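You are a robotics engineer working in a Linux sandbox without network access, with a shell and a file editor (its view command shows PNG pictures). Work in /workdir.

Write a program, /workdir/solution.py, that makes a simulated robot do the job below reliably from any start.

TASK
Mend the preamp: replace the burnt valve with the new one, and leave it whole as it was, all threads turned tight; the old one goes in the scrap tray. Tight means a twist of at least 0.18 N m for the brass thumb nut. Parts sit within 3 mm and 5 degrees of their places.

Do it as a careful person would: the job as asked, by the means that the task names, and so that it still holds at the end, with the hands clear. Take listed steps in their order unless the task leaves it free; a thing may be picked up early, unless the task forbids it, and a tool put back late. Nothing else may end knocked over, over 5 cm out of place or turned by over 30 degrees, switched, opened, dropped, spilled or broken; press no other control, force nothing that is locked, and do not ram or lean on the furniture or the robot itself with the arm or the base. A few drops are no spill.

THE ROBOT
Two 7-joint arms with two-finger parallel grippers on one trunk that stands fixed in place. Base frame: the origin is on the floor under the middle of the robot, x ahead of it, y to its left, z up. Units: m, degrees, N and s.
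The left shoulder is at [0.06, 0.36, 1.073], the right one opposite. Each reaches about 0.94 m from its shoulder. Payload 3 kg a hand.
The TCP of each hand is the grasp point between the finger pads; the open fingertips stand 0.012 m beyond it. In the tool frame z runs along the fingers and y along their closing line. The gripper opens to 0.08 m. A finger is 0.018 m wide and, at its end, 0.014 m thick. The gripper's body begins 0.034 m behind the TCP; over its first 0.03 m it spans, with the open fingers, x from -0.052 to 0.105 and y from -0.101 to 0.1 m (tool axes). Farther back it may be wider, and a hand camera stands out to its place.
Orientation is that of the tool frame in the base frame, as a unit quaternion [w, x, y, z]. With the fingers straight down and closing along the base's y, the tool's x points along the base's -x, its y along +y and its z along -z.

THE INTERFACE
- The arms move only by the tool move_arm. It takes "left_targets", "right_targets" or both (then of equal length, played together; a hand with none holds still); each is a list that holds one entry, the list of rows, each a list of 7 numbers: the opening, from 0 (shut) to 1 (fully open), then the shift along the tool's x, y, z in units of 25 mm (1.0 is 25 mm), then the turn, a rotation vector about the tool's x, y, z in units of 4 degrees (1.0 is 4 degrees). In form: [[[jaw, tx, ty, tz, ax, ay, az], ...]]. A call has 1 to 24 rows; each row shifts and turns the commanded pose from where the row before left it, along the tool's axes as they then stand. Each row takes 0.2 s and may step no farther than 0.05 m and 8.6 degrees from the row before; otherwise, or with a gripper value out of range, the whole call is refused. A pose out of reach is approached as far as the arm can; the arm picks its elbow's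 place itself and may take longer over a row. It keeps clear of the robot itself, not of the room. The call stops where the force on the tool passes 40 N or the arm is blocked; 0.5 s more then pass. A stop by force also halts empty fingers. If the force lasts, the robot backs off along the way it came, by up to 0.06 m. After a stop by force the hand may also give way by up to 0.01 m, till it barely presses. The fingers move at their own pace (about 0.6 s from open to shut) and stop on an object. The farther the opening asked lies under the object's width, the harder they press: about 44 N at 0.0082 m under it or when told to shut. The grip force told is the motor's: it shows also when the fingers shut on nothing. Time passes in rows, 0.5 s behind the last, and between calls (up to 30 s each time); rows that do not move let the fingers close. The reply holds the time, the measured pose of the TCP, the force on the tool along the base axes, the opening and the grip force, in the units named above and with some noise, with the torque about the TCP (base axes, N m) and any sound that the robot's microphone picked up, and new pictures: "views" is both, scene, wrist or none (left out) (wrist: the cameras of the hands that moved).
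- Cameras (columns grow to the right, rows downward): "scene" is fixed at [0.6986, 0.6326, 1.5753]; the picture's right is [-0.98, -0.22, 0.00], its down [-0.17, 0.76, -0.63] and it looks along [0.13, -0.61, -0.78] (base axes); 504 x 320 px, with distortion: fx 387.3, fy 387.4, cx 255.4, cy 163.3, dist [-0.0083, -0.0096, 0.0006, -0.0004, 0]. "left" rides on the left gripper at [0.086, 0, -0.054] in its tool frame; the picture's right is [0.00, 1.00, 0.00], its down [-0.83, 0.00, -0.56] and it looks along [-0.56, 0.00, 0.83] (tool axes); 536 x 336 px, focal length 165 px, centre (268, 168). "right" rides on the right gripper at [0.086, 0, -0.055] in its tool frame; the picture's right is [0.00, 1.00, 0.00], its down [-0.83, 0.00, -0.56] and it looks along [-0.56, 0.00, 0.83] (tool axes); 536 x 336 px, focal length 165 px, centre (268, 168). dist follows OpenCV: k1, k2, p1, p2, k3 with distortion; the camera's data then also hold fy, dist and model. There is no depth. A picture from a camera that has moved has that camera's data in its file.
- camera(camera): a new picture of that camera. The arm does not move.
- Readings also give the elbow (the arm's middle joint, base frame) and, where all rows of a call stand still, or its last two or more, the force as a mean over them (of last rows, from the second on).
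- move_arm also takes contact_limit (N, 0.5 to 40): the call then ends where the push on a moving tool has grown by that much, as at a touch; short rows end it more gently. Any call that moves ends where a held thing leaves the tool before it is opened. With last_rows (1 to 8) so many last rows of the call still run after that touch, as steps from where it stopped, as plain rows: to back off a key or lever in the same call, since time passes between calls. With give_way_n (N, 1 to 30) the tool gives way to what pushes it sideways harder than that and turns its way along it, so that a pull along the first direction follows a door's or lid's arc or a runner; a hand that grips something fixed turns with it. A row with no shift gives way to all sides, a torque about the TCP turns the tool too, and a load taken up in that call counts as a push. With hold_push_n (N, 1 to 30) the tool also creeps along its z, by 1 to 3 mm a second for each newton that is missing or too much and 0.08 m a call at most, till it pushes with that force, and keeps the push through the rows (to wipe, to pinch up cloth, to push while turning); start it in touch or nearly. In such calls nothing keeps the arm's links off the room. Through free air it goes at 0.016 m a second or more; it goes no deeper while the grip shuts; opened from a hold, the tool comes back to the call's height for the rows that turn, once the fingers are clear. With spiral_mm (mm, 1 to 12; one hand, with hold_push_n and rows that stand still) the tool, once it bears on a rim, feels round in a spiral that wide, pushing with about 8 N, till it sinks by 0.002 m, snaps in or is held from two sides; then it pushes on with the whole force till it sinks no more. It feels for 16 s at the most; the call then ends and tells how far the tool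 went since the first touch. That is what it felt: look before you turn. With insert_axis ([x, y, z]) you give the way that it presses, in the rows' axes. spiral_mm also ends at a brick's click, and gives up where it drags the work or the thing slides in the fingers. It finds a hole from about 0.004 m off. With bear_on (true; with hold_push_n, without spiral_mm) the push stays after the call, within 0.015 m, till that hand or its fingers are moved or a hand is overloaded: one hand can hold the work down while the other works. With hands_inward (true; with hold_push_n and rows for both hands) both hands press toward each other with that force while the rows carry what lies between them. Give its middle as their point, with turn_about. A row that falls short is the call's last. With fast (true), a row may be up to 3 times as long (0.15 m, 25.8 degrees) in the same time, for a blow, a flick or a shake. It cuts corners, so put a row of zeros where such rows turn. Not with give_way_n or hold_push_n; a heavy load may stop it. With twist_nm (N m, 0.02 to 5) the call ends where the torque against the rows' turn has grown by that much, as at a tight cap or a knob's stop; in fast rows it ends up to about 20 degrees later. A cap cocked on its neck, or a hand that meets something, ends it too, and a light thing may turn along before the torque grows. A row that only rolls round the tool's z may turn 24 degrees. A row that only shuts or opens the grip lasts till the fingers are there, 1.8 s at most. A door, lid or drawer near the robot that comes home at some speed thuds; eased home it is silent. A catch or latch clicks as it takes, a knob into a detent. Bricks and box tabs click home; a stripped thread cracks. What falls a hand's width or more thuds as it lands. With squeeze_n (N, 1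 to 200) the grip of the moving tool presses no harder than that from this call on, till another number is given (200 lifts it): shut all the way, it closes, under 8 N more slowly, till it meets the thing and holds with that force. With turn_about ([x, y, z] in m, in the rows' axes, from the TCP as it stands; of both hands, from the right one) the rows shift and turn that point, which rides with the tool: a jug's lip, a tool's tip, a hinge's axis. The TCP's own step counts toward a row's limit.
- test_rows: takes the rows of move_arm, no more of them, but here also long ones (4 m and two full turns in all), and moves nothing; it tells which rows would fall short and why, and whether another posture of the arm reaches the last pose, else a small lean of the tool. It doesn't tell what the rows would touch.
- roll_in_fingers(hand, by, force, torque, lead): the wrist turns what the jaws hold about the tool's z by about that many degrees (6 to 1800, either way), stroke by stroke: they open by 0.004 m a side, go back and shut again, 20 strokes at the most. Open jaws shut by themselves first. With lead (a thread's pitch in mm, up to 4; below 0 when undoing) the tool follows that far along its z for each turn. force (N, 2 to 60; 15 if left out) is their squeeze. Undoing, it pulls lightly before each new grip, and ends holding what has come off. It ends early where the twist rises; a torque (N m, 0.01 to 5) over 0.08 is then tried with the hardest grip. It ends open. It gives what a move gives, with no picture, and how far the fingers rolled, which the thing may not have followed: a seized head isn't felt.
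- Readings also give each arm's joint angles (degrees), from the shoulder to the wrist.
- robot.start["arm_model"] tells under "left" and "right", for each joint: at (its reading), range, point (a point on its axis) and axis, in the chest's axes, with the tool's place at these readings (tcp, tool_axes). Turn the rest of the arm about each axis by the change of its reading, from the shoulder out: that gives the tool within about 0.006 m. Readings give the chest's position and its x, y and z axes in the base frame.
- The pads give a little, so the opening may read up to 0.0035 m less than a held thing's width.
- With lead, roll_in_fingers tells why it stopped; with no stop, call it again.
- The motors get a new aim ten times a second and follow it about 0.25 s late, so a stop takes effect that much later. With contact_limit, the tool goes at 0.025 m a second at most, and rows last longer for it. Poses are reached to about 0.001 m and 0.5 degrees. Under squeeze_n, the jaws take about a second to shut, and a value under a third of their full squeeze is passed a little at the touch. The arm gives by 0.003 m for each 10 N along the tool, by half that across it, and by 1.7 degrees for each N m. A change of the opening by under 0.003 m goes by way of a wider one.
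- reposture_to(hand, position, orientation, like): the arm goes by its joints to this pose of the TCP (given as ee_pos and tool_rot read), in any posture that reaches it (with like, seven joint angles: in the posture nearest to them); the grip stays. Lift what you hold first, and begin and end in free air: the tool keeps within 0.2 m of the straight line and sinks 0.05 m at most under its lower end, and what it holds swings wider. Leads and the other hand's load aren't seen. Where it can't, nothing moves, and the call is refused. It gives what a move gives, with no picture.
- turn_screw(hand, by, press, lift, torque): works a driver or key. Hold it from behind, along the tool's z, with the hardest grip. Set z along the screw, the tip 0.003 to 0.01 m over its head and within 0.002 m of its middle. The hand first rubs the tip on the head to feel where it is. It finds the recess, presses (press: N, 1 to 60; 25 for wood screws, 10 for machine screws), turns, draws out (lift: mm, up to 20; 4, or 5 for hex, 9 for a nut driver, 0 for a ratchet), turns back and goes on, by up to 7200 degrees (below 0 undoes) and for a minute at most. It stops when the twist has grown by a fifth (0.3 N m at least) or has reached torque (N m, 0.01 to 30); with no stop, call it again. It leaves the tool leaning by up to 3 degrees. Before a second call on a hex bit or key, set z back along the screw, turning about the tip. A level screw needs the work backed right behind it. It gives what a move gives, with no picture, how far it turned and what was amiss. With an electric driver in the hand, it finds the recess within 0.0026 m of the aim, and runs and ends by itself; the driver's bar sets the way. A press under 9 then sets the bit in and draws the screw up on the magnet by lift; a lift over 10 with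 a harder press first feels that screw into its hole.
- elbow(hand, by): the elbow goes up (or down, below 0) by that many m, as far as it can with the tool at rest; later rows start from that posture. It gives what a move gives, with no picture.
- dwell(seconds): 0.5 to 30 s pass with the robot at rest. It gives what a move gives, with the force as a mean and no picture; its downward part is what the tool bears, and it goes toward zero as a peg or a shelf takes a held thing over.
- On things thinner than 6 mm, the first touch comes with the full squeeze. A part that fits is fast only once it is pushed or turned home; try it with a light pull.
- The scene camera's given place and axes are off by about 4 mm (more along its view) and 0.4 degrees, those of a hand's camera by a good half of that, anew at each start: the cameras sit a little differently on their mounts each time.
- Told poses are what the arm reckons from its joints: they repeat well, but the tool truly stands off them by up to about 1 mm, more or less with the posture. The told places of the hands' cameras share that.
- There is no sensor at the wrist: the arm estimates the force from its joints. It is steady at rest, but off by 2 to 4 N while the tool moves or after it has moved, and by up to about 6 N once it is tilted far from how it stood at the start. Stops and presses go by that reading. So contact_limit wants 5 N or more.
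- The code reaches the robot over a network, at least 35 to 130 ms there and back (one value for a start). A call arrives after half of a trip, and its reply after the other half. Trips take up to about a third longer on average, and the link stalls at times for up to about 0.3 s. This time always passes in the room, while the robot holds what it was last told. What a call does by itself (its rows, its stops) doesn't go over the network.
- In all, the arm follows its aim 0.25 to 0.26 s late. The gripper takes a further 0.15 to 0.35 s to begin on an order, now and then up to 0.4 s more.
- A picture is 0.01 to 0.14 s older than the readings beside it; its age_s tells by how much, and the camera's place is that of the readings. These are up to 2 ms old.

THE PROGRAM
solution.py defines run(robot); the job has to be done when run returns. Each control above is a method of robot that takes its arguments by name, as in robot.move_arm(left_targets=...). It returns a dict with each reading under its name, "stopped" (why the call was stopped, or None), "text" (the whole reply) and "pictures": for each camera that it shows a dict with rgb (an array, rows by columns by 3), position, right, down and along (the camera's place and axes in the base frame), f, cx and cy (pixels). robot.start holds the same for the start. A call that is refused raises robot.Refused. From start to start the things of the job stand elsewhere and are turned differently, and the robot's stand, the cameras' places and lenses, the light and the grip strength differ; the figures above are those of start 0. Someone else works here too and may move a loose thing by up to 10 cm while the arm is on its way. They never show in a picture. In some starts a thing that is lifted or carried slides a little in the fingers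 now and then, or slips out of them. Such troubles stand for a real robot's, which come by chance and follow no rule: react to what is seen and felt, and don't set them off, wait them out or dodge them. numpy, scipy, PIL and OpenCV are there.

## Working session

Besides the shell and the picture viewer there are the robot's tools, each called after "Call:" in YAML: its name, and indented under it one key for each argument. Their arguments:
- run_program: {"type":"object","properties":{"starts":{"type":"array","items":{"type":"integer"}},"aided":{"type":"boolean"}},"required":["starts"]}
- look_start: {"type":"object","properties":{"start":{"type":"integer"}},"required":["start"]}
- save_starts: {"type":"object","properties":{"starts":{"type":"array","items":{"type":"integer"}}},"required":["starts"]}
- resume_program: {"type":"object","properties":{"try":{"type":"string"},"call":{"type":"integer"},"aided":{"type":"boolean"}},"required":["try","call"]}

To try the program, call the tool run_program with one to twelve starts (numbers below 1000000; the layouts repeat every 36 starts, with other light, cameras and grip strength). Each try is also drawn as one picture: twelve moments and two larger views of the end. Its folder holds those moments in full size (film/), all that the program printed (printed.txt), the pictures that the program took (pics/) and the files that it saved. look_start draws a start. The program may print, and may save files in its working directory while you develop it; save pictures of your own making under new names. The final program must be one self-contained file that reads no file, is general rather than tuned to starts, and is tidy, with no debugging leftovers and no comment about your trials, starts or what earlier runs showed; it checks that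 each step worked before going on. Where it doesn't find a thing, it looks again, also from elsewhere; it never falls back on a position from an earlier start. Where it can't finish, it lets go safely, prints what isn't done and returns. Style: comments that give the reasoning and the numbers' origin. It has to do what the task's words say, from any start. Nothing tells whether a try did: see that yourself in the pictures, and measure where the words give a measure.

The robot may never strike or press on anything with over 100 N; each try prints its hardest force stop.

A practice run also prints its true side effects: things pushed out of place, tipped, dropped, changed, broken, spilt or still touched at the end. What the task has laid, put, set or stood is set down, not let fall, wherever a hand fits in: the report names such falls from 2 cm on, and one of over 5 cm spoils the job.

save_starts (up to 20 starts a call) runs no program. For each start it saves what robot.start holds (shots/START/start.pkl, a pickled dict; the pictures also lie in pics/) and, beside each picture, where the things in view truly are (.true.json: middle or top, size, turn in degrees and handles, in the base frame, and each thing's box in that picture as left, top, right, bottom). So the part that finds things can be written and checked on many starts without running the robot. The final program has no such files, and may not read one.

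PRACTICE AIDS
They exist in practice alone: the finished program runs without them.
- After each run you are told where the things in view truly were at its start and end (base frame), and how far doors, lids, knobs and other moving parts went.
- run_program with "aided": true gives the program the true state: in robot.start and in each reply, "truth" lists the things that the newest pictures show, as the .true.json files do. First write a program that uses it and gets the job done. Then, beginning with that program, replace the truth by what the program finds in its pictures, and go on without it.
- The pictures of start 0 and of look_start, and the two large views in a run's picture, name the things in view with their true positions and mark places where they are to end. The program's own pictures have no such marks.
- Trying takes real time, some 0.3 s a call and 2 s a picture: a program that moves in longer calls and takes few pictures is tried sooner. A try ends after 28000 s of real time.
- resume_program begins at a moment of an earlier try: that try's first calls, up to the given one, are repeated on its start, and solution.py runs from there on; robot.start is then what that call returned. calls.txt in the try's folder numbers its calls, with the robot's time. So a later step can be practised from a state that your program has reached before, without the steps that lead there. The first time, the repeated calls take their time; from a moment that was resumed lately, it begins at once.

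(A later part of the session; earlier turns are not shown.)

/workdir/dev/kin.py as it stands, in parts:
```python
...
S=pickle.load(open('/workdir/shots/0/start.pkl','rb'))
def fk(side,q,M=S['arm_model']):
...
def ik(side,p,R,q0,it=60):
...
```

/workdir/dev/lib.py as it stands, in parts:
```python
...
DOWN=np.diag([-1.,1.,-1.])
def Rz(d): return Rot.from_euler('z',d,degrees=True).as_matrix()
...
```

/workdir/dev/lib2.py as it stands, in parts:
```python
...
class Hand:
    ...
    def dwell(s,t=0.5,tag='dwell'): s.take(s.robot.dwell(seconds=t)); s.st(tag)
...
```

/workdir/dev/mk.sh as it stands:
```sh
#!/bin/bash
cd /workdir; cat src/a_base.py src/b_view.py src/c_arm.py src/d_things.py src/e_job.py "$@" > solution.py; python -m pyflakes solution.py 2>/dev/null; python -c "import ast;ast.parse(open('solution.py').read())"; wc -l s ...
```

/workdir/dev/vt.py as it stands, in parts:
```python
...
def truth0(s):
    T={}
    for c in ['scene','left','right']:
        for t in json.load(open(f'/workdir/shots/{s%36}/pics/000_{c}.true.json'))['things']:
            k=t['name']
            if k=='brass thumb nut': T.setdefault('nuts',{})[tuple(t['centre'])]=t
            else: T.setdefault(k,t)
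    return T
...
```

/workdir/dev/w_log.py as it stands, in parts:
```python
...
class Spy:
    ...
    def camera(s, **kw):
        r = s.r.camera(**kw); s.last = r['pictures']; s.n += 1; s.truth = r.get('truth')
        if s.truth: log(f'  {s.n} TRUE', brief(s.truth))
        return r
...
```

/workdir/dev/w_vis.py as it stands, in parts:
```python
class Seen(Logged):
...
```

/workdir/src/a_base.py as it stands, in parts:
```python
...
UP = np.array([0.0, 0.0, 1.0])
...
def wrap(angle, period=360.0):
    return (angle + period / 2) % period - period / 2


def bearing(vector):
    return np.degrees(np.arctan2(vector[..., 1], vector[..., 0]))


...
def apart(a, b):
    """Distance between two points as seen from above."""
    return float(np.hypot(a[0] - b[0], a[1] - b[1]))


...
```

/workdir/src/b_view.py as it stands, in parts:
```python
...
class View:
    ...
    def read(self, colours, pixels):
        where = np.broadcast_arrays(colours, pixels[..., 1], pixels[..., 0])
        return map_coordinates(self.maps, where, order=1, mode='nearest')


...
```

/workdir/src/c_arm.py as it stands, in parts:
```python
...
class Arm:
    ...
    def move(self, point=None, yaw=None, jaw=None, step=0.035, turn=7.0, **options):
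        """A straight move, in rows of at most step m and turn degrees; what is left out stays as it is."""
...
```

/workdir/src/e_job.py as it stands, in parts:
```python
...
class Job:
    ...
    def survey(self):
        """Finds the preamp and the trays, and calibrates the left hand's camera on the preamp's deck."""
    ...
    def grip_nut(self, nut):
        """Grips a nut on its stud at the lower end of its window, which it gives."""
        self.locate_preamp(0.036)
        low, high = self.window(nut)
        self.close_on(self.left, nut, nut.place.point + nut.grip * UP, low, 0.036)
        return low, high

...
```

View /workdir/start0/pics/000_scene.png

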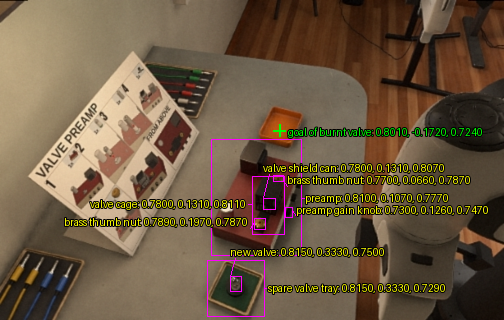

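```bash
cd /workdir; cat runs/027_start18/printed.txt | cut -c1-900; cat runs/027_start50/printed.txt | cut -c1-900; python dev/sum.py 026 t; cat dev/geo.py
```

```text
grip 35.1 nut -95.0 T 0.08 0.08 0.07
undo 2:-0.02/-0.04/23.6/0.15 4:0.01/-0.03/23.3/0.10 6:-0.02/-0.05/23.2/-0.15 8:-0.07/-0.05/23.2/-0.25 10:-0.04/-0.06/23.2/0.01 12:-0.15/-0.12/23.2/-0.18 14:-0.10/-0.10/23.2/-0.11 16:-0.17/-0.17/23.2/-0.24 18:-0.06/-0.06/23.2/-0.01 20:0.03/0.04/23.2/0.03 22:0.04/0.03/23.2/-0.09 24:-0.04/-0.03/23.2/-0.14 26:-0.01/-0.01/23.2/-0.03 28:0.00/0.00/23.2/-0.00 30:0.07/0.09/23.2/-0.14 nut -71.0
nut -41.0 -0.11
open -0.07
shut -0.04
tighten 4:-0.08/23.2/0.17 8:0.06/23.2/-0.02 12:-0.04/23.2/0.13 16:0.02/23.2/-0.03 20:0.06/23.2/-0.00 24:0.10/23.2/-0.06 28:-0.03/23.2/0.05 32:-0.05/23.2/-0.17 36:-0.01/23.2/-0.23 40:0.03/23.2/0.19 44:-0.05/23.2/0.09 48:-0.01/23.2/0.23 52:-0.04/23.2/0.17 56:-0.06/23.2/0.25 60:-0.03/23.2/-0.05 open -0.01 nut -101.0
shut -0.12 -0.13 0.0245
tighten 4:-0.16/24.3/0.17 8:-0.17/23.9/-0.02 12:-0.20/23.4/-0.11 16:0.00/23.2/0.14 20:0.11/23.2/-0.00 24:0.05/23.1/0.27 28:0.07/23.2/0.05 32:0.10/23.2/0.16 36:0.01/23.2/0.34 40:0.05/23.3/0.35 44:0.21/23.4/0.43 48:0.22/23.6/0.81 52:0.06/24.2/0.42 56:0.16/24.5/0.25 60:0.14/24.8/0.56 open 0.03 nut -129.0
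shut -0.1 0.19 0.0233
tighten 4:0.05/23.6/0.43 8:0.12/24.1/0.23 12:0.10/24.5/0.54 16:0.26/24.8/0.30 20:0.17/24.8/0.32 24:0.11/24.8/-0.06 28:-0.09/24.6/-0.11 32:-0.21/24.3/-0.00 36:-0.36/23.9/0.09 40:0.00/23.3/-0.29 44:0.16/23.2/0.18 48:0.21/23.4/0.65 52:0.24/23.8/0.68 56:0.23/24.2/0.51 60:0.14/24.6/0.46 open -0.05 nut -131.0
shut 0.09 0.2 0.0231
grip 42.0 nut -71.0 T -0.06 -0.05 -0.06
undo 2:-0.04/0.03/23.0/0.05 4:0.05/0.04/23.0/-0.25 6:-0.05/-0.01/23.0/0.10 8:-0.11/-0.04/23.0/0.13 10:0.07/0.08/23.0/-0.09 12:0.04/0.04/23.0/0.02 14:0.04/0.08/23.0/-0.04 16:-0.01/0.01/23.0/-0.01 18:-0.08/-0.11/23.0/-0.06 20:-0.11/-0.07/23.0/0.05 22:-0.07/-0.05/23.0/0.09 24:0.06/0.08/23.0/0.05 26:0.00/0.00/23.0/-0.08 28:-0.08/-0.04/23.0/-0.26 30:0.00/0.00/23.0/-0.23 nut -47.0
nut -17.0 -0.01
open 0.06
shut 0.03
tighten 4:0.00/23.0/0.03 8:0.14/23.0/0.07 12:-0.19/23.0/-0.03 16:-0.18/23.0/0.03 20:-0.02/23.0/0.33 24:0.04/23.0/-0.03 28:0.03/23.0/0.09 32:0.04/23.0/0.15 36:0.08/23.0/0.30 40:0.03/23.0/0.30 44:-0.09/23.0/0.15 48:0.08/23.0/0.18 52:0.12/23.0/0.29 56:0.16/23.0/0.24 60:0.14/23.0/0.26 open 0.14 nut -77.0
shut 0.03 0.0 0.0243
tighten 4:-0.02/24.0/0.03 8:-0.01/23.4/0.02 12:0.20/23.0/0.12 16:0.18/23.0/0.28 20:-0.03/23.0/0.23 24:0.00/23.0/0.07 28:0.00/23.0/0.25 32:0.06/23.0/0.31 36:0.11/23.0/0.37 40:0.21/23.0/0.63 44:0.13/23.0/0.56 48:0.29/23.4/0.83 52:0.33/23.7/0.62 56:0.25/24.0/0.81 60:0.18/24.3/0.42 open -0.06 nut -108.0
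shut -0.07 -0.19 0.023
tighten 4:0.39/23.0/0.75 8:0.06/23.4/0.69 12:0.03/24.0/0.38 16:0.05/24.3/0.38 20:0.02/24.6/0.59 24:0.03/24.6/0.32 28:-0.04/24.6/0.09 32:-0.01/24.3/-0.10 36:-0.20/24.0/0.05 40:-0.06/23.7/0.05 44:-0.26/23.0/-0.09 48:0.07/23.0/0.35 52:0.18/23.4/0.62 56:0.30/23.7/0.56 60:0.35/24.0/0.67 open 0.08 nut -111.0
shut -0.1 -0.49 0.023
026_start14
    
   .35:-101/24.8/-0.27 .35:-101/24.5/-0.27 .35:-101/23.1/-0.35 .35:-101/24.5/-0.17 .35:-100/23.1/0.0 .35:-64/23.3/-0.12* .55:-101/24.0/-0.25 .55:-100/24.1/-0.21 .55:-101/24.2/-0.19 .55:-100/24.2/-0.31 
   .35:80/24.6/-0.25 .35:79/24.4/-0.21 .35:79/23.1/-0.26 .35:79/24.6/-0.31 .35:79/24.3/-0.16 .35:80/23.1/-0.12 .35:79/24.3/-0.41 .35:92/24.1/-0.11* .55:80/24.8/0.06 .55:79/24.8/0.05 .55:80/24.8/0.17 .55:80/24.8/0.09
026_start33
    
   .35:-104/24.4/0.17 .35:-105/23.3/0.21 .35:-104/24.4/0.09 .35:-104/24.4/0.23 .35:-84/23.3/0.27* .55:-85/23.3/0.24* .55:-104/24.8/0.32 .55:-104/24.8/0.17 .55:-104/24.8/0.48 
   .35:76/24.1/0.14 .35:76/24.8/0.23 .35:76/22.9/0.14 .35:76/24.1/0.13 .35:76/24.4/0.2 .35:76/22.9/0.27 .35:76/24.1/0.09 .35:76/24.8/0.23 .35:82/22.9/0.12* .55:77/23.3/0.57 .55:77/22.9/0.41 .55:77/22.9/0.34 .55:77/22.9/0.33
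026_start50
    
   .35:-100/23.0/0.05 .35:-100/24.6/-0.14 .35:-100/24.6/-0.09 .35:-67/23.0/-0.09* .55:-75/23.0/-0.1* .55:-80/23.4/0.18* .55:-100/24.6/0.32 .55:-100/24.6/0.18 
   .35:82/23.0/0.05 .35:82/24.6/0.13 .35:81/23.0/-0.06 .35:82/24.6/0.01 .35:81/23.0/0.13 .35:81/24.6/0.01 .35:82/23.0/0.17 .35:81/24.6/0.11 .35:82/23.0/0.27 .35:81/24.6/0.17 .35:81/23.0/0.02 .35:82/24.6/0.29 .35:81/23.0/0.02 .35:82/24.6/0.29 .35:81/23.0/0.2 .35:82/24.6/0.24 .35:81/23.0/0.13 .35:81/24.6/0.28 .35:81/23.0/0.15 .35:81/24.6/0.29 .35:81/23.0/0.28 .35:82/24.6/-0.15* .55:81/23.0/0.16 .55:82/24.6/0.33 .55:81/23.0/0.42 .55:82/23.7/0.26
import numpy as np,pickle,json
from scipy.spatial.transform import Rotation as Rot
from lib import *
def boxpts(lo,hi,d=0.003):
    ax=[np.linspace(l,h,max(2,int(np.ceil((h-l)/d))+1)) for l,h in zip(lo,hi)]
    G=np.stack(np.meshgrid(*ax,indexing='ij'),-1)
    m=np.ones(G.shape[:3],bool); m[1:-1,1:-1,1:-1]=False
    return G[m]
def tool(gap):
    body=boxpts([-.02,-.103,-.125],[.02,.103,-.034]); body[:,0]*=np.interp(-body[:,2],[.034,.06,.10],[.9,1.15,1.6])
    box=boxpts([-.052,-.021,-.087],[-.029,.021,-.045])
    cam=boxpts([.064,-.021,-.09],[.106,.021,-.038])
    f=boxpts([-1,0,-.034],[1,1,.012],1)
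    G=np.array([[x*np.interp(-z,[.007,.034],[.009,.0105]),gap/2+y*np.interp(-z,[.007,.025],[.0148,.027]),z] for x in np.linspace(-1,1,9) for y in np.linspace(0,1,9) for z in np.arange(-.034,.0121,.002)])
    fing=np.r_[G,G*[1,-1,1]]
    return dict(body=body,box=box,cam=cam,fing=fing)
# environment in a frame centred on the valve socket: x right, y back, z base
ENV=dict(cage=([-.027,-.026,.776],[.027,.026,.846]),flange=([-.082,-.014,.776],[.082,.014,.779]),
 chassis=([-.105,-.042,.72],[.145,.108,.776]),knobs=([0,-.058,.736],[.115,-.04,.758]),
 trafo=([.066,.052,.776],[.136,.099,.834]),bulge=([.075,.046,.776],[.127,.099,.827]),cap=([-.086,.064,.776],[-.058,.092,.822]),table=([-1,-1,0],[1,1,.72]))
def sdf(P,lo,hi):
    lo=np.array(lo);hi=np.array(hi); q=np.abs(P-(lo+hi)/2)-(hi-lo)/2
def leanR(az,lean,camup):
    # az: horizontal direction in which the fingers point (deg, in the frame's x,y)
    R=Rz(az)@Ry(-lean)@DOWN
    return R@Rz(180) if camup else R
def clear(T,p,R,env=ENV,skip=()):
    best=(9,None)
    for a,P in T.items():
        W=P@R.T+p
        for b,(lo,hi) in env.items():
            if (a,b) in skip: continue
            d=sdf(W,lo,hi).min()
            if d<best[0]: best=(d,a+'/'+b)
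    return best
```

```bash
cd /workdir; ls runs/026_start14 runs/026_start14/film; tail -30 runs/026_start14/printed.txt | cut -c1-300; cat dev/kin.py; cat dev/fake.py
```

```text
runs/026_start14:
calls.txt
film
film.png
log.txt
pics
printed.txt
shots.pkl
solution.py

runs/026_start14/film:
00_0s.png
01_41s.png
02_82s.png
03_124s.png
04_201s.png
05_296s.png
06_374s.png
07_518s.png
08_713s.png
09_881s.png
10_1042s.png
11_1133s.png
The preamp is mended.
t 1132.8 calls 399
import numpy as np,pickle
from scipy.spatial.transform import Rotation as Rot
S=pickle.load(open('/workdir/shots/0/start.pkl','rb'))
def fk(side,q,M=S['arm_model']):
    m=M[side]; R=np.eye(3); t=np.array([0,0,1.073]); ax=[];pt=[]
    for i in range(7):
        a=np.array(m['axis'][i]);a=a/np.linalg.norm(a); p=np.array(m['point'][i])
        ax.append(R@a); pt.append(R@p+t)
        Ri=Rot.from_rotvec(a*np.radians(q[i]-m['at'][i])).as_matrix()
        t=t+R@(p-Ri@p); R=R@Ri
    P=R@np.array(m['tcp'])+t; Rt=R@np.array(m['tool_axes']).T
    J=np.array([np.r_[np.cross(a,P-p),a] for a,p in zip(ax,pt)]).T
    return P,Rt,J,pt
def ik(side,p,R,q0,it=60):
    q=np.array(q0,float); rg=np.array(S['arm_model'][side]['range'])
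    for _ in range(it):
        P,Rt,J,_p=fk(side,q); e=np.r_[p-P,0.2*Rot.from_matrix(R@Rt.T).as_rotvec()]; J=J*np.array([1,1,1,.2,.2,.2])[:,None]
        if np.linalg.norm(e)<1e-5: break
        dq=np.degrees(J.T@np.linalg.solve(J@J.T+1e-5*np.eye(6),e)); dq*=min(1,15/abs(dq).max())
        q=np.clip(q+dq,rg[:,0]+3,rg[:,1]-3)
    return q,np.linalg.norm(e),np.linalg.svd(J)[1][-1]
# kinematic stand-in: catches coding errors and refused rows without the simulator
import sys,pickle,os; sys.path.insert(0,'/workdir/dev')
import numpy as np
from scipy.spatial.transform import Rotation as Rot
src=open('/workdir/solution.py').read(); os.makedirs('/tmp/fk',exist_ok=True); os.chdir('/tmp/fk'); exec(src)
from vt import truth0
class Fake:
    class Refused(Exception): pass
    def __init__(s,k):
        s.start=pickle.load(open(f'/workdir/shots/{k}/start.pkl','rb')); s.st=dict(s.start); s.T=truth0(k); s.t=0
    def move_arm(s,**kw):
        k='left_' if 'left_targets' in kw else 'right_'; w,x,y,z=s.st[k+'tool_rot']; R=Rot.from_quat([x,y,z,w]).as_matrix(); p=np.array(s.st[k+'ee_pos'])
        rows=kw[k+'targets'][0]; assert 1<=len(rows)<=24
        for r in rows:
            r=np.array(r); assert 0<=r[0]<=1 and np.linalg.norm(r[1:4])<=2
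            assert np.linalg.norm(r[4:])*4<=8.6 or (np.abs(r[1:6]).max()<1e-6 and abs(r[6])<=6),r
            p=p+R@r[1:4]*.025; R=R@Rot.from_rotvec(np.radians(r[4:]*4)).as_matrix()
        x,y,z,w=Rot.from_matrix(R).as_quat(); s.t+=len(rows)*.2+.6
        stop=None
        if kw.get('contact_limit')==5 and rows[0][3]>0: stop="x"; p=p+[0,0,0.008]
        if kw.get('contact_limit')==6 and s.hold or 'twist_nm' in kw: stop='y'
        s.st.update({k+'ee_pos':p.tolist(),k+'tool_rot':[w,x,y,z],k+'finger_gap':r[0]*.08 or J.w,'t':s.t,'stopped':stop,'heard':'snap'}); return dict(s.st)
    def camera(s,camera): return dict(truth=[])
class F(Logged):
    def attempt(s,name,step):
        s.step=name; s.w=.054 if 'cage' in name else .033 if 'can' in name else .023; print(name,round(s.spy.t)); return super().attempt(name,step)
    def find(s,thing,view,c,r,sure):
        return thing.place or true_place(thing,[t for t in s.spy.r.T.values() if 'name' in t]) or Place((.81,.33,TABLE))
    def lifts_off(s,nut):
        s.spy.r.hold=s.step.startswith('screw'); return super().lifts_off(nut)
class V:
    def __init__(s,a): s.origin=a.position+.054*UP
Arm.look=lambda s:V(s)
calibrate=lambda v,r,p:(np.zeros(6),0)
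J=F(Fake(int(sys.argv[1]))); J.do()
```

```bash
cd /workdir/dev; cat lib.py | head -40; cat > k1.py <<'E'
from kin import *
np.set_printoptions(suppress=True,precision=1,linewidth=200)
print(S['arm_model']['left']['range'], S['left_joint angles'])
from vt import truth0
rows=[]
for k in range(36):
    T=truth0(k); P=[t for t in T.values() if t.get('name')=='preamp'][0]
    rows.append((k,P['centre'][0],P['centre'][1],(P['yaw']+90+180)%360-180))
for r in sorted(rows,key=lambda r:-r[3]): print(r,end=' ')
E
python k1.py; grep -n "y10[5-9]" ../runs/026_start50/log.txt | head -5
```

```text
import numpy as np, cv2
from scipy.spatial.transform import Rotation as Rot
def quat_to_R(q): return Rot.from_quat([q[1],q[2],q[3],q[0]]).as_matrix()
def R_to_quat(R):
    x,y,z,w=Rot.from_matrix(R).as_quat(); return [float(w),float(x),float(y),float(z)]
DOWN=np.diag([-1.,1.,-1.])
def Rz(d): return Rot.from_euler('z',d,degrees=True).as_matrix()
def Ry(d): return Rot.from_euler('y',d,degrees=True).as_matrix()
def Rx(d): return Rot.from_euler('x',d,degrees=True).as_matrix()
class Arm:
    def __init__(s,robot,side):
        s.robot=robot; s.side=side; s.take(robot.start); s.jaw=min(1,robot.start[side+'_finger_gap']/0.08)
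    def take(s,r):
        s.r=r; s.p=np.array(r[s.side+'_ee_pos']); s.R=quat_to_R(r[s.side+'_tool_rot']); s.F=np.array(r[s.side+'_force']); s.T=np.array(r[s.side+'_torque']); s.gap=r[s.side+'_finger_gap']; return r
    def rows(s,p,R,step=0.04,ang=7.,jaw=None,n=None):
        if jaw is not None: s.jaw=jaw
        d=np.array(p)-s.p; w=Rot.from_matrix(s.R.T@R).as_rotvec()
        n=n or max(1,int(np.ceil(max(np.linalg.norm(d)/step,np.degrees(np.linalg.norm(w))/ang))))
        out=[]
        for i in range(n):
            Ri=s.R@Rot.from_rotvec(w*i/n).as_matrix()
            out.append([float(s.jaw)]+(Ri.T@d/n/0.025).tolist()+(np.degrees(w)/n/4).tolist())
        return out
    def run(s,rows,**kw):
        for i in range(0,len(rows),24):
            r=s.take(s.robot.move_arm(**{s.side+'_targets':[rows[i:i+24]]},**kw))
            if r['stopped']: break
        return r
    def go(s,p,R=None,step=0.04,ang=7.,jaw=None,n=None,**kw):
        R=s.R if R is None else R
        r=s.run(s.rows(p,R,step,ang,jaw,n),**kw)
        print('go',np.round(p,4),'err',np.round((s.p-p)*1000,1),np.round(np.degrees(Rot.from_matrix(s.R@R.T).as_rotvec()),2),'F',s.F,'T',s.T,'gap',s.gap,r['stopped'])
        return r
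    def look(s):
        r=s.robot.camera(camera=s.side); return r['pictures'][s.side]
def things(r,name): return [t for t in r['truth'] if t['name']==name]
def st(L,tag=''):
    r=L.r; print(tag,'t',r['t'],'p',L.p,'yaw',round(np.degrees(np.arctan2(-L.R[0,1],L.R[1,1])),1),'F',L.F,'T',L.T,'gap',L.gap,r[L.side+'_gripper_force'],(r['stopped'] or '')[:90], {k:v for k,v in r.items() if not k.startswith(('left','right','chest')) and k not in('text','truth','pictures','t','stopped')} or '')
def tr(robot,side,*names):
    r=robot.camera(camera=side)
[[-164.0, 164.0], [-99.0, 99.0], [-164.0, 164.0], [6.0, 174.0], [-164.0, 164.0], [-33.0, 179.0], [-209.0, 119.0]] [-0.9, -6.2, -1.5, 125.2, -0.2, 61.0, -2.3]
(14, 0.81, 0.103, 20.0) (33, 0.783, 0.085, 16.0) (7, 0.796, 0.095, 14.0) (6, 0.807, 0.086, 13.0) (20, 0.81, 0.09, 13.0) (25, 0.799, 0.111, 13.0) (13, 0.799, 0.088, 10.0) (1, 0.78, 0.112, 8.0) (2, 0.811, 0.093, 7.0) (19, 0.809, 0.096, 7.0) (27, 0.788, 0.08, 7.0) (5, 0.804, 0.108, 6.0) (30, 0.799, 0.099, 4.0) (11, 0.807, 0.11, 0.0) (9, 0.805, 0.113, -1.0) (23, 0.811, 0.096, -2.0) (26, 0.782, 0.084, -2.0) (31, 0.785, 0.089, -3.0) (16, 0.792, 0.105, -4.0) (18, 0.789, 0.104, -4.0) (34, 0.785, 0.101, -4.0) (4, 0.805, 0.093, -7.0) (0, 0.81, 0.107, -8.0) (15, 0.807, 0.081, -8.0) (21, 0.796, 0.106, -8.0) (10, 0.792, 0.102, -9.0) (17, 0.797, 0.092, -11.0) (24, 0.796, 0.108, -11.0) (28, 0.788, 0.096, -12.0) (8, 0.791, 0.104, -14.0) (29, 0.8, 0.09, -15.0) (35, 0.797, 0.088, -15.0) (12, 0.791, 0.098, -16.0) (32, 0.802, 0.102, -20.0) (3, 0.791, 0.095, -21.0) (22, 0.815, 0.098, -21.0) 63:  54 t190 l n8  [0.7938 0.0503 0.802 ] y109.1 g0.023/42 F[-7.4, 5.6, 1.8] Tz0.13  
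64:  55 t196 l n14  [0.794  0.0499 0.8019] y109.0 g0.0246/42 F[-9.3, 1.8, 1.4] Tz-0.01  
65:  56 t203 l n14  [0.7942 0.0497 0.8024] y108.7 g0.0246/42 F[-4.8, 1.8, 1.8] Tz-0.02  
66:  57 t208 l n14  [0.7945 0.0495 0.8026] y109.0 g0.0246/42 F[-4.9, 1.0, -0.9] Tz-0.14  
67:  58 t214 l n14  [0.7941 0.0501 0.8023] y109.0 g0.023/42 F[-7.9, 3.1, 1.7] Tz0.08  
```

```bash
cd /workdir/dev; cat > k2.py <<'E'
from kin import *
from lib import *
np.set_printoptions(suppress=True,precision=2,linewidth=200)
p=np.array([.794,.05,.803])
q=np.array(S['left_joint angles'])
for yaw in np.arange(0,110,10):
    q,e,s=ik('left',p,Rz(yaw)@DOWN,q)
print(q,e,s,fk('left',q)[3][3])
rg=np.array(S['arm_model']['left']['range'])
# walk the null space
for sgn in (1,-1):
    qq=q.copy(); last=None
    for i in range(60):
        P,R,J,pt=fk('left',qq); n=np.linalg.svd(J)[2][-1]
        if last is None: n*=sgn*np.sign(n[2])
        else: n*=np.sign(n@last)
        last=n; qq=qq+4*n
        qq,e,s=ik('left',p,Rz(100)@DOWN,qq)
        if i%5==0: print(sgn,qq,round(e,5),round(s,3),'elbow',fk('left',qq)[3][3])
E
python k2.py; grep -n "joint" ../runs/026_start50/calls.txt | head -3; sed -n 50,58p ../runs/026_start50/calls.txt | cut -c1-300
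```

```text
[ 31.92  73.01 -20.94  43.03  21.85  66.68 116.  ] 0.0018708867216741148 0.028821743934378523 [0.35 0.21 1.09]
1 [ 32.42  73.23 -22.19  42.95  23.16  66.87 116.  ] 0.0006 0.029 elbow [0.35 0.21 1.09]
1 [ 32.49  73.26 -22.37  42.94  23.35  66.9  116.  ] 0.00042 0.029 elbow [0.35 0.21 1.09]
1 [ 32.49  73.26 -22.37  42.94  23.35  66.9  116.  ] 0.00042 0.029 elbow [0.35 0.21 1.09]
1 [ 32.49  73.26 -22.37  42.94  23.35  66.9  116.  ] 0.00042 0.029 elbow [0.35 0.21 1.09]
1 [ 32.49  73.26 -22.37  42.94  23.35  66.9  116.  ] 0.00042 0.029 elbow [0.35 0.21 1.09]
1 [ 32.49  73.26 -22.37  42.94  23.35  66.9  116.  ] 0.00042 0.029 elbow [0.35 0.21 1.09]
1 [ 32.49  73.26 -22.37  42.94  23.35  66.9  116.  ] 0.00042 0.029 elbow [0.35 0.21 1.09]
1 [ 32.49  73.26 -22.37  42.94  23.35  66.9  116.  ] 0.00042 0.029 elbow [0.35 0.21 1.09]
1 [ 32.49  73.26 -22.37  42.94  23.35  66.9  116.  ] 0.00042 0.029 elbow [0.35 0.21 1.09]
1 [ 32.49  73.26 -22.37  42.94  23.35  66.9  116.  ] 0.00042 0.029 elbow [0.35 0.21 1.09]
1 [ 32.49  73.26 -22.37  42.94  23.35  66.9  116.  ] 0.00042 0.029 elbow [0.35 0.21 1.09]
1 [ 32.49  73.26 -22.37  42.94  23.35  66.9  116.  ] 0.00042 0.029 elbow [0.35 0.21 1.09]
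-1 [ 32.97  73.48 -23.59  42.86  24.62  67.09 115.78] 0.0 0.029 elbow [0.35 0.21 1.09]
-1 [ 37.62  76.48 -36.55  41.87  38.14  69.68 112.54] 0.0 0.028 elbow [0.35 0.2  1.08]
-1 [ 41.32  80.4  -49.55  40.78  51.66  73.05 110.02] 0.0 0.028 elbow [0.34 0.2  1.07]
-1 [ 43.98  84.94 -62.58  39.83  65.19  76.94 108.28] 0.0 0.028 elbow [0.34 0.19 1.06]
-1 [ 45.62  89.86 -75.67  39.21  78.72  81.11 107.31] 0.0 0.028 elbow [0.34 0.19 1.05]
-1 [ 46.26  94.97 -88.81  39.05  92.22  85.4  107.07] 0.0 0.028 elbow [0.34 0.19 1.04]
-1 [ 46.26  96.   -91.48  39.08  94.95  86.27 107.1 ] 0.00027 0.028 elbow [0.34 0.19 1.04]
-1 [ 46.26  96.   -91.48  39.08  94.95  86.27 107.1 ] 0.00027 0.028 elbow [0.34 0.19 1.04]
-1 [ 46.26  96.   -91.48  39.08  94.95  86.27 107.1 ] 0.00027 0.028 elbow [0.34 0.19 1.04]
-1 [ 46.26  96.   -91.48  39.08  94.95  86.27 107.1 ] 0.00027 0.028 elbow [0.34 0.19 1.04]
-1 [ 46.26  96.   -91.48  39.08  94.95  86.27 107.1 ] 0.00027 0.028 elbow [0.34 0.19 1.04]
-1 [ 46.26  96.   -91.48  39.08  94.95  86.27 107.1 ] 0.00027 0.028 elbow [0.34 0.19 1.04]
50 180.2 s camera
51 183.4 s move_arm
52 186.9 s move_arm
53 187.9 s move_arm
54 190.1 s move_arm
55 196.4 s move_arm
56 202.6 s move_arm
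57 208.4 s move_arm
58 214.4 s move_arm
```

```bash
cd /workdir/runs; for d in 026* 024* 020*; do echo $d; grep TRUE $d/log.txt | head -2 | tail -1 | grep -o "\(thumbnut\|preamp\)[^ ]*" | tr '\n' ' '; echo;  grep TRUE $d/log.txt | tail -1 | grep -o "\(thumbnut\|preamp\)[^ ]*" | tr '\n' ' '; echo; done
```

```text
026_start14
preamp[0.81,0.103,0.777]y-70.0t0 thumbnut[0.749,0.172,0.787]y-70.0t0 thumbnut[0.794,0.048,0.787]y-70.0t0 
preamp[0.809,0.104,0.777]y-71.0t0 thumbnut[0.748,0.173,0.787]y-43.0t0 thumbnut[0.792,0.049,0.787]y31.0t0 
026_start33
preamp[0.783,0.085,0.777]y-74.0t0 thumbnut[0.727,0.159,0.787]y-74.0t0 thumbnut[0.763,0.032,0.787]y-74.0t0 
preamp[0.783,0.085,0.777]y-74.0t0 thumbnut[0.727,0.159,0.787]y-60.0t0 thumbnut[0.763,0.032,0.787]y-36.0t0 
026_start50
preamp[0.81,0.103,0.777]y-70.0t0 thumbnut[0.749,0.172,0.787]y-70.0t0 thumbnut[0.794,0.048,0.787]y-70.0t0 
preamp[0.81,0.101,0.777]y-69.0t0 thumbnut[0.748,0.17,0.787]y-51.0t0 thumbnut[0.795,0.046,0.787]y-38.0t0 
024_start14
preamp[0.81,0.103,0.777]y-70.0t0 thumbnut[0.749,0.172,0.787]y-70.0t0 thumbnut[0.794,0.048,0.787]y-70.0t0 
preamp[0.81,0.103,0.777]y-70.0t0 thumbnut[0.749,0.172,0.787]y-70.0t0 thumbnut[0.794,0.048,0.787]y-70.0t0 
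024_start17
preamp[0.797,0.092,0.777]y-101.0t0 thumbnut[0.78,0.183,0.787]y-101.0t0 thumbnut[0.755,0.053,0.787]y-101.0t0 
preamp[0.797,0.092,0.777]y-101.0t0 thumbnut[0.78,0.183,0.787]y-101.0t0 thumbnut[0.755,0.053,0.787]y-101.0t0 
024_start18
preamp[0.789,0.104,0.777]y-94.0t0 thumbnut[0.761,0.192,0.787]y-94.0t0 thumbnut[0.751,0.061,0.787]y-94.0t0 
preamp[0.789,0.104,0.777]y-94.0t0 thumbnut[0.761,0.192,0.787]y-94.0t0 thumbnut[0.751,0.061,0.787]y-94.0t0 
024_start19
preamp[0.809,0.096,0.777]y-83.0t0 thumbnut[0.765,0.177,0.787]y-83.0t0 thumbnut[0.781,0.046,0.787]y-83.0t0 
preamp[0.809,0.096,0.777]y-83.0t0 thumbnut[0.765,0.177,0.787]y-83.0t0 thumbnut[0.781,0.046,0.787]y-83.0t0 
024_start20
preamp[0.81,0.09,0.777]y-77.0t0 thumbnut[0.758,0.166,0.787]y-77.0t0 thumbnut[0.787,0.038,0.787]y-77.0t0 
preamp[0.81,0.09,0.777]y-77.0t0 thumbnut[0.758,0.166,0.787]y-77.0t0 thumbnut[0.787,0.038,0.787]y-77.0t0 
024_start22
preamp[0.815,0.098,0.777]y-111.0t0 thumbnut[0.814,0.191,0.787]y-111.0t0 thumbnut[0.767,0.068,0.787]y-111.0t0 
preamp[0.815,0.098,0.777]y-111.0t0 thumbnut[0.814,0.191,0.787]y-111.0t0 thumbnut[0.767,0.068,0.787]y-111.0t0 
024_start3
preamp[0.791,0.095,0.777]y-111.0t0 thumbnut[0.79,0.188,0.787]y-111.0t0 thumbnut[0.743,0.065,0.787]y-111.0t0 
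preamp[0.791,0.095,0.777]y-111.0t0 thumbnut[0.79,0.188,0.787]y-111.0t0 thumbnut[0.743,0.065,0.787]y-111.0t0 
020_start0


020_start12


020_start13


020_start15


020_start16

grep: 020_start0/log.txt: No such file or directory
grep: 020_start0/log.txt: No such file or directory
grep: 020_start12/log.txt: No such file or directory
grep: 020_start12/log.txt: No such file or directory
grep: 020_start13/log.txt: No such file or directory
grep: 020_start13/log.txt: No such file or directory
grep: 020_start15/log.txt: No such file or directory
grep: 020_start15/log.txt: No such file or directory
grep: 020_start16/log.txt: No such file or directory
grep: 020_start16/log.txt: No such file or directory
```

```bash
cd /workdir; cat > dev/x6.py <<'E'


def run(robot):
    job = Seen(robot); a = job.left; job.survey()
    def ny():
        job.spy.camera(camera='scene'); t = min([t for t in job.spy.truth if 'nut' in t['name']], key=lambda t: apart(t['centre'], a.position)); return t['yaw']
    def st():
        r = robot.dwell(seconds=0.6); a.read(r); return r
    def hy(): return bearing(a.axes[:, 1]) - 90
    def probe(mid, sign):
        a.move(yaw=mid + sign * 26); f0 = np.array(st()['left_force']); o = []
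        for al in np.arange(28, 46, 1.5):
            a.move(yaw=mid + sign * al); r = st(); d = np.array(r['left_force']) - f0
            o.append(f'{al}:{np.linalg.norm(d[:2]):.1f}/{wrap(hy() - a.yaw):.1f}')
            if np.linalg.norm(d[:2]) > 7: break
        a.move(yaw=mid + sign * 20); print('probe', sign, *o)
    nut = job.nuts[1]
    low, high = job.grip_nut(nut); a.move(jaw=.036); mid = low + 30
    probe(mid, -1)
    for y in (100, 105, 109, 111, 113, 115, 117):
        a.move(yaw=y); r = st(); print(y, round(hy(), 1), r['left_joint angles'], r['left_elbow'], np.round((a.position - a.aim) * 1000, 1))
    a.move(yaw=100)
    nut = job.nuts[0]
    low, high = job.grip_nut(nut); a.move(jaw=.036); mid = low + 30
    probe(mid, -1); probe(mid, 1)
    a.move(yaw=mid - 20); a.move(jaw=0); a.move(yaw=high); print('loosened', ny())
    for sq in (6, 10, 14, 18, 24, 30, 200):
        o = []
        for k in range(2):
            a.move(jaw=.031); a.move(yaw=high); a.move(jaw=0, squeeze_n=sq); r = st(); a.move(yaw=low, turn=3); a.move(jaw=.031); o.append(ny())
        print('squeeze', sq, r['left_gripper_force'], o)
    a.move(jaw=.036); a.move(a.aim + .1 * UP)
E
dev/mk.sh dev/w_log.py dev/w_vis.py dev/x6.py
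```

```text
993 solution.py
```

Call:
run_program:
  starts: [50,69]
  aided: true

```text
start 50: the program ran to its end; ended at 308 s after 201 calls; force stops 0; side effects: none; picture: runs/028_start50/film.png
truly, at the start (base frame, m): preamp middle [0.81, 0.103, 0.777], turned -70.0 degrees; valve cage middle [0.771, 0.11, 0.811], turned -70.0 degrees; new valve middle [0.799, 0.343, 0.75], turned -73.0 degrees; valve shield can middle [0.771, 0.11, 0.807], turned -70.0 degrees; brass thumb nut middle [0.749, 0.172, 0.787], turned -70.0 degrees; brass thumb nut middle [0.794, 0.048, 0.787], turned -70.0 degrees; scrap tray top [0.8, -0.132, 0.724], turned -82.0 degrees; preamp level knob middle [0.761, -0.003, 0.747], turned to 83.0 degrees (shut 0.0, open 300.0); preamp bass knob middle [0.746, 0.04, 0.747], turned to 65.0 degrees (shut 0.0, open 300.0); scrap tray middle [0.8, -0.132, 0.734], turned -82.0 degrees
truly, at the end (base frame, m): preamp middle [0.811, 0.103, 0.777], turned -70.0 degrees; valve cage middle [0.772, 0.11, 0.811], turned -70.0 degrees; new valve middle [0.799, 0.343, 0.75], turned -73.0 degrees; valve shield can middle [0.772, 0.11, 0.807], turned -70.0 degrees; brass thumb nut middle [0.749, 0.172, 0.787], turned -108.0 degrees; brass thumb nut middle [0.794, 0.048, 0.787], turned -73.0 degrees; scrap tray top [0.8, -0.132, 0.724], turned -82.0 degrees; preamp gain knob middle [0.731, 0.082, 0.747], turned to 47.0 degrees (shut 0.0, open 300.0); preamp bass knob middle [0.746, 0.04, 0.747], turned to 65.0 degrees (shut 0.0, open 300.0); preamp level knob middle [0.761, -0.003, 0.747], turned to 83.0 degrees (shut 0.0, open 300.0); spare valve tray middle [0.799, 0.343, 0.729], turned -73.0 degrees; scrap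 tray middle [0.8, -0.132, 0.734], turned -82.0 degrees
truly, parts that move: preamp level knob turns from 0 (shut) to 300 (open) degrees: 83 at the start, 83 to 83 on the way, 83 at the end; preamp bass knob turns from 0 (shut) to 300 (open) degrees: 65 at the start, 65 to 65 on the way, 65 at the end; preamp gain knob turns from 0 (shut) to 300 (open) degrees: 47 at the start, 47 to 47 on the way, 47 at the end
probe -1 28.0:1.3/0.3 29.5:0.9/0.4 31.0:2.3/-0.0 32.5:3.8/0.2 34.0:3.8/0.4 35.5:6.0/0.4 37.0:7.0/0.7
100 -260.0 [28.6, 73.0, -13.6, 41.3, 13.9, 66.7, 118.9] [0.355, 0.2208, 1.0891] [0.3 0.8 0.3]
105 -254.9 [36.1, 76.4, -33.4, 40.5, 34.8, 69.5, 118.7] [0.348, 0.2059, 1.08] [-0.   0.7 -0.1]
109 -251.0 [41.5, 83.5, -56.4, 37.6, 58.6, 75.9, 118.9] [0.344, 0.2001, 1.0628] [0.1 0.8 0.5]
111 -249.1 [45.5, 93.3, -84.5, 38.0, 87.7, 83.9, 118.3] [0.339, 0.1931, 1.047] [-0.4  0.8  0.4]
113 -248.2 [46.1, 93.2, -84.3, 39.1, 87.6, 83.9, 118.7] [0.337, 0.1898, 1.0471] [-1.2  1.6  0.4]
115 -247.3 [46.8, 93.1, -84.2, 40.2, 87.6, 83.8, 119.3] [0.3362, 0.1862, 1.0481] [-2.1  2.   0.7]
117 -246.8 [48.5, 93.0, -84.1, 43.0, 87.9, 83.2, 118.6] [0.3301, 0.178, 1.0481] [-0.1 -0.7 -0.2]
probe -1 28.0:0.3/0.0 29.5:1.6/0.1 31.0:1.4/0.2 32.5:1.4/0.1 34.0:0.6/-0.1 35.5:1.2/0.1 37.0:2.9/0.5 38.5:3.8/0.7 40.0:7.2/0.9
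probe 1 28.0:0.9/-0.2 29.5:0.9/-0.3 31.0:1.3/0.2 32.5:0.6/0.0 34.0:3.5/-0.3 35.5:7.4/-0.9
loosened -19.0
squeeze 6 5.1 [-74.0, -74.0]
squeeze 10 10.3 [-78.0, -81.0]
squeeze 14 11.6 [-86.0, -86.0]
squeeze 18 14.9 [-88.0, -89.0]
squeeze 24 22.8 [-95.0, -95.0]
squeeze 30 24.8 [-96.0, -97.0]
squeeze 200 42.1 [-107.0, -108.0]

start 69: the program ran to its end; ended at 315 s after 205 calls; force stops 0; side effects: none; picture: runs/028_start69/film.png
truly, at the start (base frame, m): preamp middle [0.783, 0.085, 0.777], turned -74.0 degrees; valve cage middle [0.745, 0.095, 0.811], turned -74.0 degrees; new valve middle [0.808, 0.322, 0.75], turned -81.0 degrees; valve shield can middle [0.745, 0.095, 0.807], turned -74.0 degrees; brass thumb nut middle [0.727, 0.159, 0.787], turned -74.0 degrees; brass thumb nut middle [0.763, 0.032, 0.787], turned -74.0 degrees; scrap tray top [0.803, -0.146, 0.724], turned -102.0 degrees; preamp gain knob middle [0.702, 0.07, 0.747], turned to 47.0 degrees (shut 0.0, open 300.0); preamp level knob middle [0.726, -0.016, 0.747], turned to 83.0 degrees (shut 0.0, open 300.0); preamp bass knob middle [0.714, 0.027, 0.747], turned to 65.0 degrees (shut 0.0, open 300.0); spare valve tray middle [0.808, 0.322, 0.729], turned -81.0 degrees
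truly, at the end (base frame, m): preamp middle [0.784, 0.085, 0.777], turned -75.0 degrees; valve cage middle [0.746, 0.096, 0.811], turned -75.0 degrees; new valve middle [0.808, 0.322, 0.75], turned -81.0 degrees; valve shield can middle [0.746, 0.096, 0.807], turned -75.0 degrees; brass thumb nut middle [0.728, 0.159, 0.787], turned -111.0 degrees; brass thumb nut middle [0.763, 0.032, 0.787], turned -75.0 degrees; scrap tray top [0.803, -0.146, 0.724], turned -102.0 degrees; preamp gain knob middle [0.702, 0.071, 0.747], turned to 47.0 degrees (shut 0.0, open 300.0); preamp bass knob middle [0.714, 0.027, 0.747], turned to 65.0 degrees (shut 0.0, open 300.0); preamp level knob middle [0.726, -0.016, 0.747], turned to 83.0 degrees (shut 0.0, open 300.0); spare valve tray middle [0.808, 0.322, 0.729], turned -81.0 degrees; scrap tray middle [0.803, -0.146, 0.734], turned -102.0 degrees; preamp leaflet middle [1.162, 0.083, 0.853], turned -89.0 degrees
truly, parts that move: preamp gain knob turns from 0 (shut) to 300 (open) degrees: 47 at the start, 47 to 47 on the way, 47 at the end; preamp level knob turns from 0 (shut) to 300 (open) degrees: 83 at the start, 83 to 83 on the way, 83 at the end; preamp bass knob turns from 0 (shut) to 300 (open) degrees: 65 at the start, 65 to 65 on the way, 65 at the end
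probe -1 28.0:0.0/0.1 29.5:0.7/0.1 31.0:0.6/0.1 32.5:0.9/0.1 34.0:1.9/0.3 35.5:2.7/0.2 37.0:6.1/0.5 38.5:6.7/0.6 40.0:8.7/0.6
100 -259.7 [33.9, 64.2, -15.5, 58.4, 16.4, 59.3, 118.8] [0.3369, 0.2001, 1.139] [-0.4  0.3  0.6]
105 -255.0 [40.6, 66.8, -28.0, 57.7, 29.7, 61.6, 118.6] [0.3271, 0.1821, 1.13] [-0.1  0.8  0.7]
109 -251.0 [46.7, 71.0, -40.9, 56.7, 43.3, 65.3, 118.4] [0.318, 0.1649, 1.117] [-0.4  0.2  0.8]
111 -249.3 [49.5, 73.8, -47.8, 56.2, 50.6, 67.7, 118.3] [0.314, 0.1569, 1.1079] [-0.4  0.3  0.9]
113 -247.2 [52.4, 77.8, -56.6, 55.4, 59.9, 71.2, 118.6] [0.3091, 0.1499, 1.095] [-0.3  0.3  0.7]
115 -244.8 [55.8, 85.0, -70.6, 54.6, 74.4, 77.4, 118.9] [0.303, 0.1419, 1.0729] [-0.6  0.2  0.3]
117 -243.8 [57.5, 93.3, -85.5, 54.5, 90.2, 84.5, 119.1] [0.2989, 0.1381, 1.0479] [-0.6  0.5  0.6]
probe -1 28.0:0.1/-0.9 29.5:0.9/-0.8 31.0:1.0/-1.1 32.5:0.2/-1.3 34.0:0.8/-0.7 35.5:3.0/-0.7 37.0:4.6/-0.5 38.5:5.4/-0.4 40.0:8.1/0.0
probe 1 28.0:0.9/-1.2 29.5:0.6/-1.2 31.0:0.1/-1.4 32.5:1.0/-1.0 34.0:3.8/-1.4 35.5:8.6/-1.7
loosened -23.0
squeeze 6 8.0 [-81.0, -83.0]
squeeze 10 7.9 [-86.0, -88.0]
squeeze 14 11.4 [-91.0, -92.0]
squeeze 18 15.2 [-97.0, -98.0]
squeeze 24 21.7 [-99.0, -100.0]
squeeze 30 32.1 [-108.0, -109.0]
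squeeze 200 32.2 [-110.0, -111.0]
```

```bash
cd /workdir; cat dev/sh1.py dev/r5.py; grep "SEE scrap" runs/026*/log.txt | cut -c1-200
```

```text
import sys; sys.path.insert(0,'/workdir/dev')
from slides import *
RUNS=[d.split('/')[-2] for d in sorted(glob.glob('/workdir/runs/*/shots.pkl'))]
def allshots(pat=''):
    import re
    for r in RUNS:
        if re.search(pat,r):
            for i,s in enumerate(shots(r)):
                s['run']=r; s['i']=i; yield s
exec(open('/workdir/src/a_base.py').read()); exec(open('/workdir/src/b_view.py').read()); exec(open('/workdir/src/c_arm.py').read()); exec(open('/workdir/src/d_things.py').read())
def tru(s,name=None):
    name=name or s['name']
    f=[t for t in s['truth'] if t['name']==name and 'centre' in t]
    if not f: return None
    ref=s['prior'][0] if s['prior'] is not None else s['tcp']
    return min(f,key=lambda t:apart(t['centre'],ref))
def mkview(s): return View(s['picture'],s['last_row'],s['mount'])
def crop(v,p,half,scale,img=None):
    u=v.project(np.array(p)); im=Image.fromarray(v.picture['rgb'] if img is None else img).crop((int(u[0])-half,int(u[1])-half,int(u[0])+half,int(u[1])+half)).resize((2*half*scale,)*2,Image.BICUBIC)
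    return np.array(im.convert('RGB'))[::-1,::-1]
import sys; sys.path.insert(0,'/workdir/dev')
from r1 import *
TH={t.name:t for t in (make_preamp(),make_spare_tray(),make_scrap_tray(),make_nut(1),make_cage(),make_can(),make_burnt_valve(),make_new_valve())}
def drawo(v,o,q,scale=3,box=(400,330)):
    class R: points=o.seen_from(q.to_local(v.origin))
    return draw(v,[([R],q)],scale,box)
if __name__=='__main__':
  pat=sys.argv[1]; ims=[]
  for name in sys.argv[2:]:
    o=TH[name].outline; out=[]; t0=time.time(); n=0; A=[]
    for s in allshots(pat):
        if s['held']==name or s['i'] in (1,2) and '02[13]' in pat: continue
        for t in [t for t in s['truth'] or [] if t['name']==name and 'centre' in t]:
            s['prior']=(t['centre'],0); p=tplace(s,name); rng=1.1*(s['tcp'][2]+.054-TABLE)
            if s['tcp'][2]-p.point[2]<0.065 or apart(p.point,s['tcp'])>rng or p.point[2]>.75 and name!='preamp' or t['tilt']>5: continue
            if s['held'] and name==s['held']: continue
            v=mkview(s)
            if not v.sees(p.point+.01*UP): continue
            grid=table_grid(o.step); grid[:,2]=p.point[2]; grid=grid[v.sees(grid)&(np.linalg.norm((grid-s['tcp'])[:,:2],axis=1)<rng)]
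            R=[o.fit(v,c) for c in o.scan(v,grid)]; n+=1
            others=[u['centre'] for u in s['truth'] if u['name']==name and 'centre' in u]
            good=[(sc,q) for sc,q in R if apart(q.point,p.point)<.012]; bad=[sc for sc,q in R if min(apart(q.point,c) for c in others)>=.012]
            sc,q=max(good,key=lambda g:g[0]) if good else (0,p)
            A.append((s['name']==name,sc,max(bad+[0]),apart(q.point,p.point)*1000,f"{s['run'][9:]}.{s['i']}",v,q))
    for tgt in (True,False):
        B=[a for a in A if a[0]==tgt]
        if B: print(f"{name:18} target={tgt} n={len(B)} share pct0,10,50 {np.percentile([a[1] for a in B],[0,10,50]).round(2)} false top {sorted([(round(float(a[2]),2),a[4]) for a in B])[-3:]} err50,100 {np.percentile([a[3] for a in B if a[1]>=o.sure] or [0],[50,100]).round(1)} low {[(a[4],round(float(a[1]),2)) for a in B if a[1]<o.sure][:6]}")
    ims+=[drawo(a[5],o,a[6]) for a in sorted([a for a in A if a[0]] or A,key=lambda a:a[1])[:4]]
    print('  sec',round((time.time()-t0)/max(n,1),2))
  sheet(ims,4)
runs/026_start14/log.txt:  3 SEE scrap tray (array([ 0.8018, -0.1318,  0.72  ]), 8.2, np.float64(1.0)) err[ 1.8 -0.8] dy0.2 cpu1.2
runs/026_start14/log.txt:  160 SEE scrap tray (array([ 0.801 , -0.1309,  0.72  ]), 8.3, np.float64(0.74)) err[1.  0.1] dy0.3 cpu0.0
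runs/026_start33/log.txt:  3 SEE scrap tray (array([ 0.8024, -0.149 ,  0.72  ]), -11.6, np.float64(0.75)) err[-0.6 -4. ] dy0.4 cpu1.1
runs/026_start33/log.txt:  155 SEE scrap tray (array([ 0.8189, -0.1492,  0.72  ]), -12.0, np.float64(0.73)) err[15.9 -4.2] dy0.0 cpu0.2
runs/026_start33/log.txt:  157 SEE scrap tray (array([ 0.8155, -0.1484,  0.72  ]), -11.6, np.float64(0.75)) err[12.5 -3.4] dy0.4 cpu0.0
runs/026_start50/log.txt:  3 SEE scrap tray (array([ 0.8033, -0.1326,  0.72  ]), 8.3, np.float64(0.96)) err[ 3.3 -0.6] dy0.3 cpu1.1
runs/026_start50/log.txt:  159 SEE scrap tray (array([ 0.8041, -0.1345,  0.72  ]), 7.9, np.float64(0.72)) err[ 4.1 -2.5] dy-0.1 cpu0.0
```

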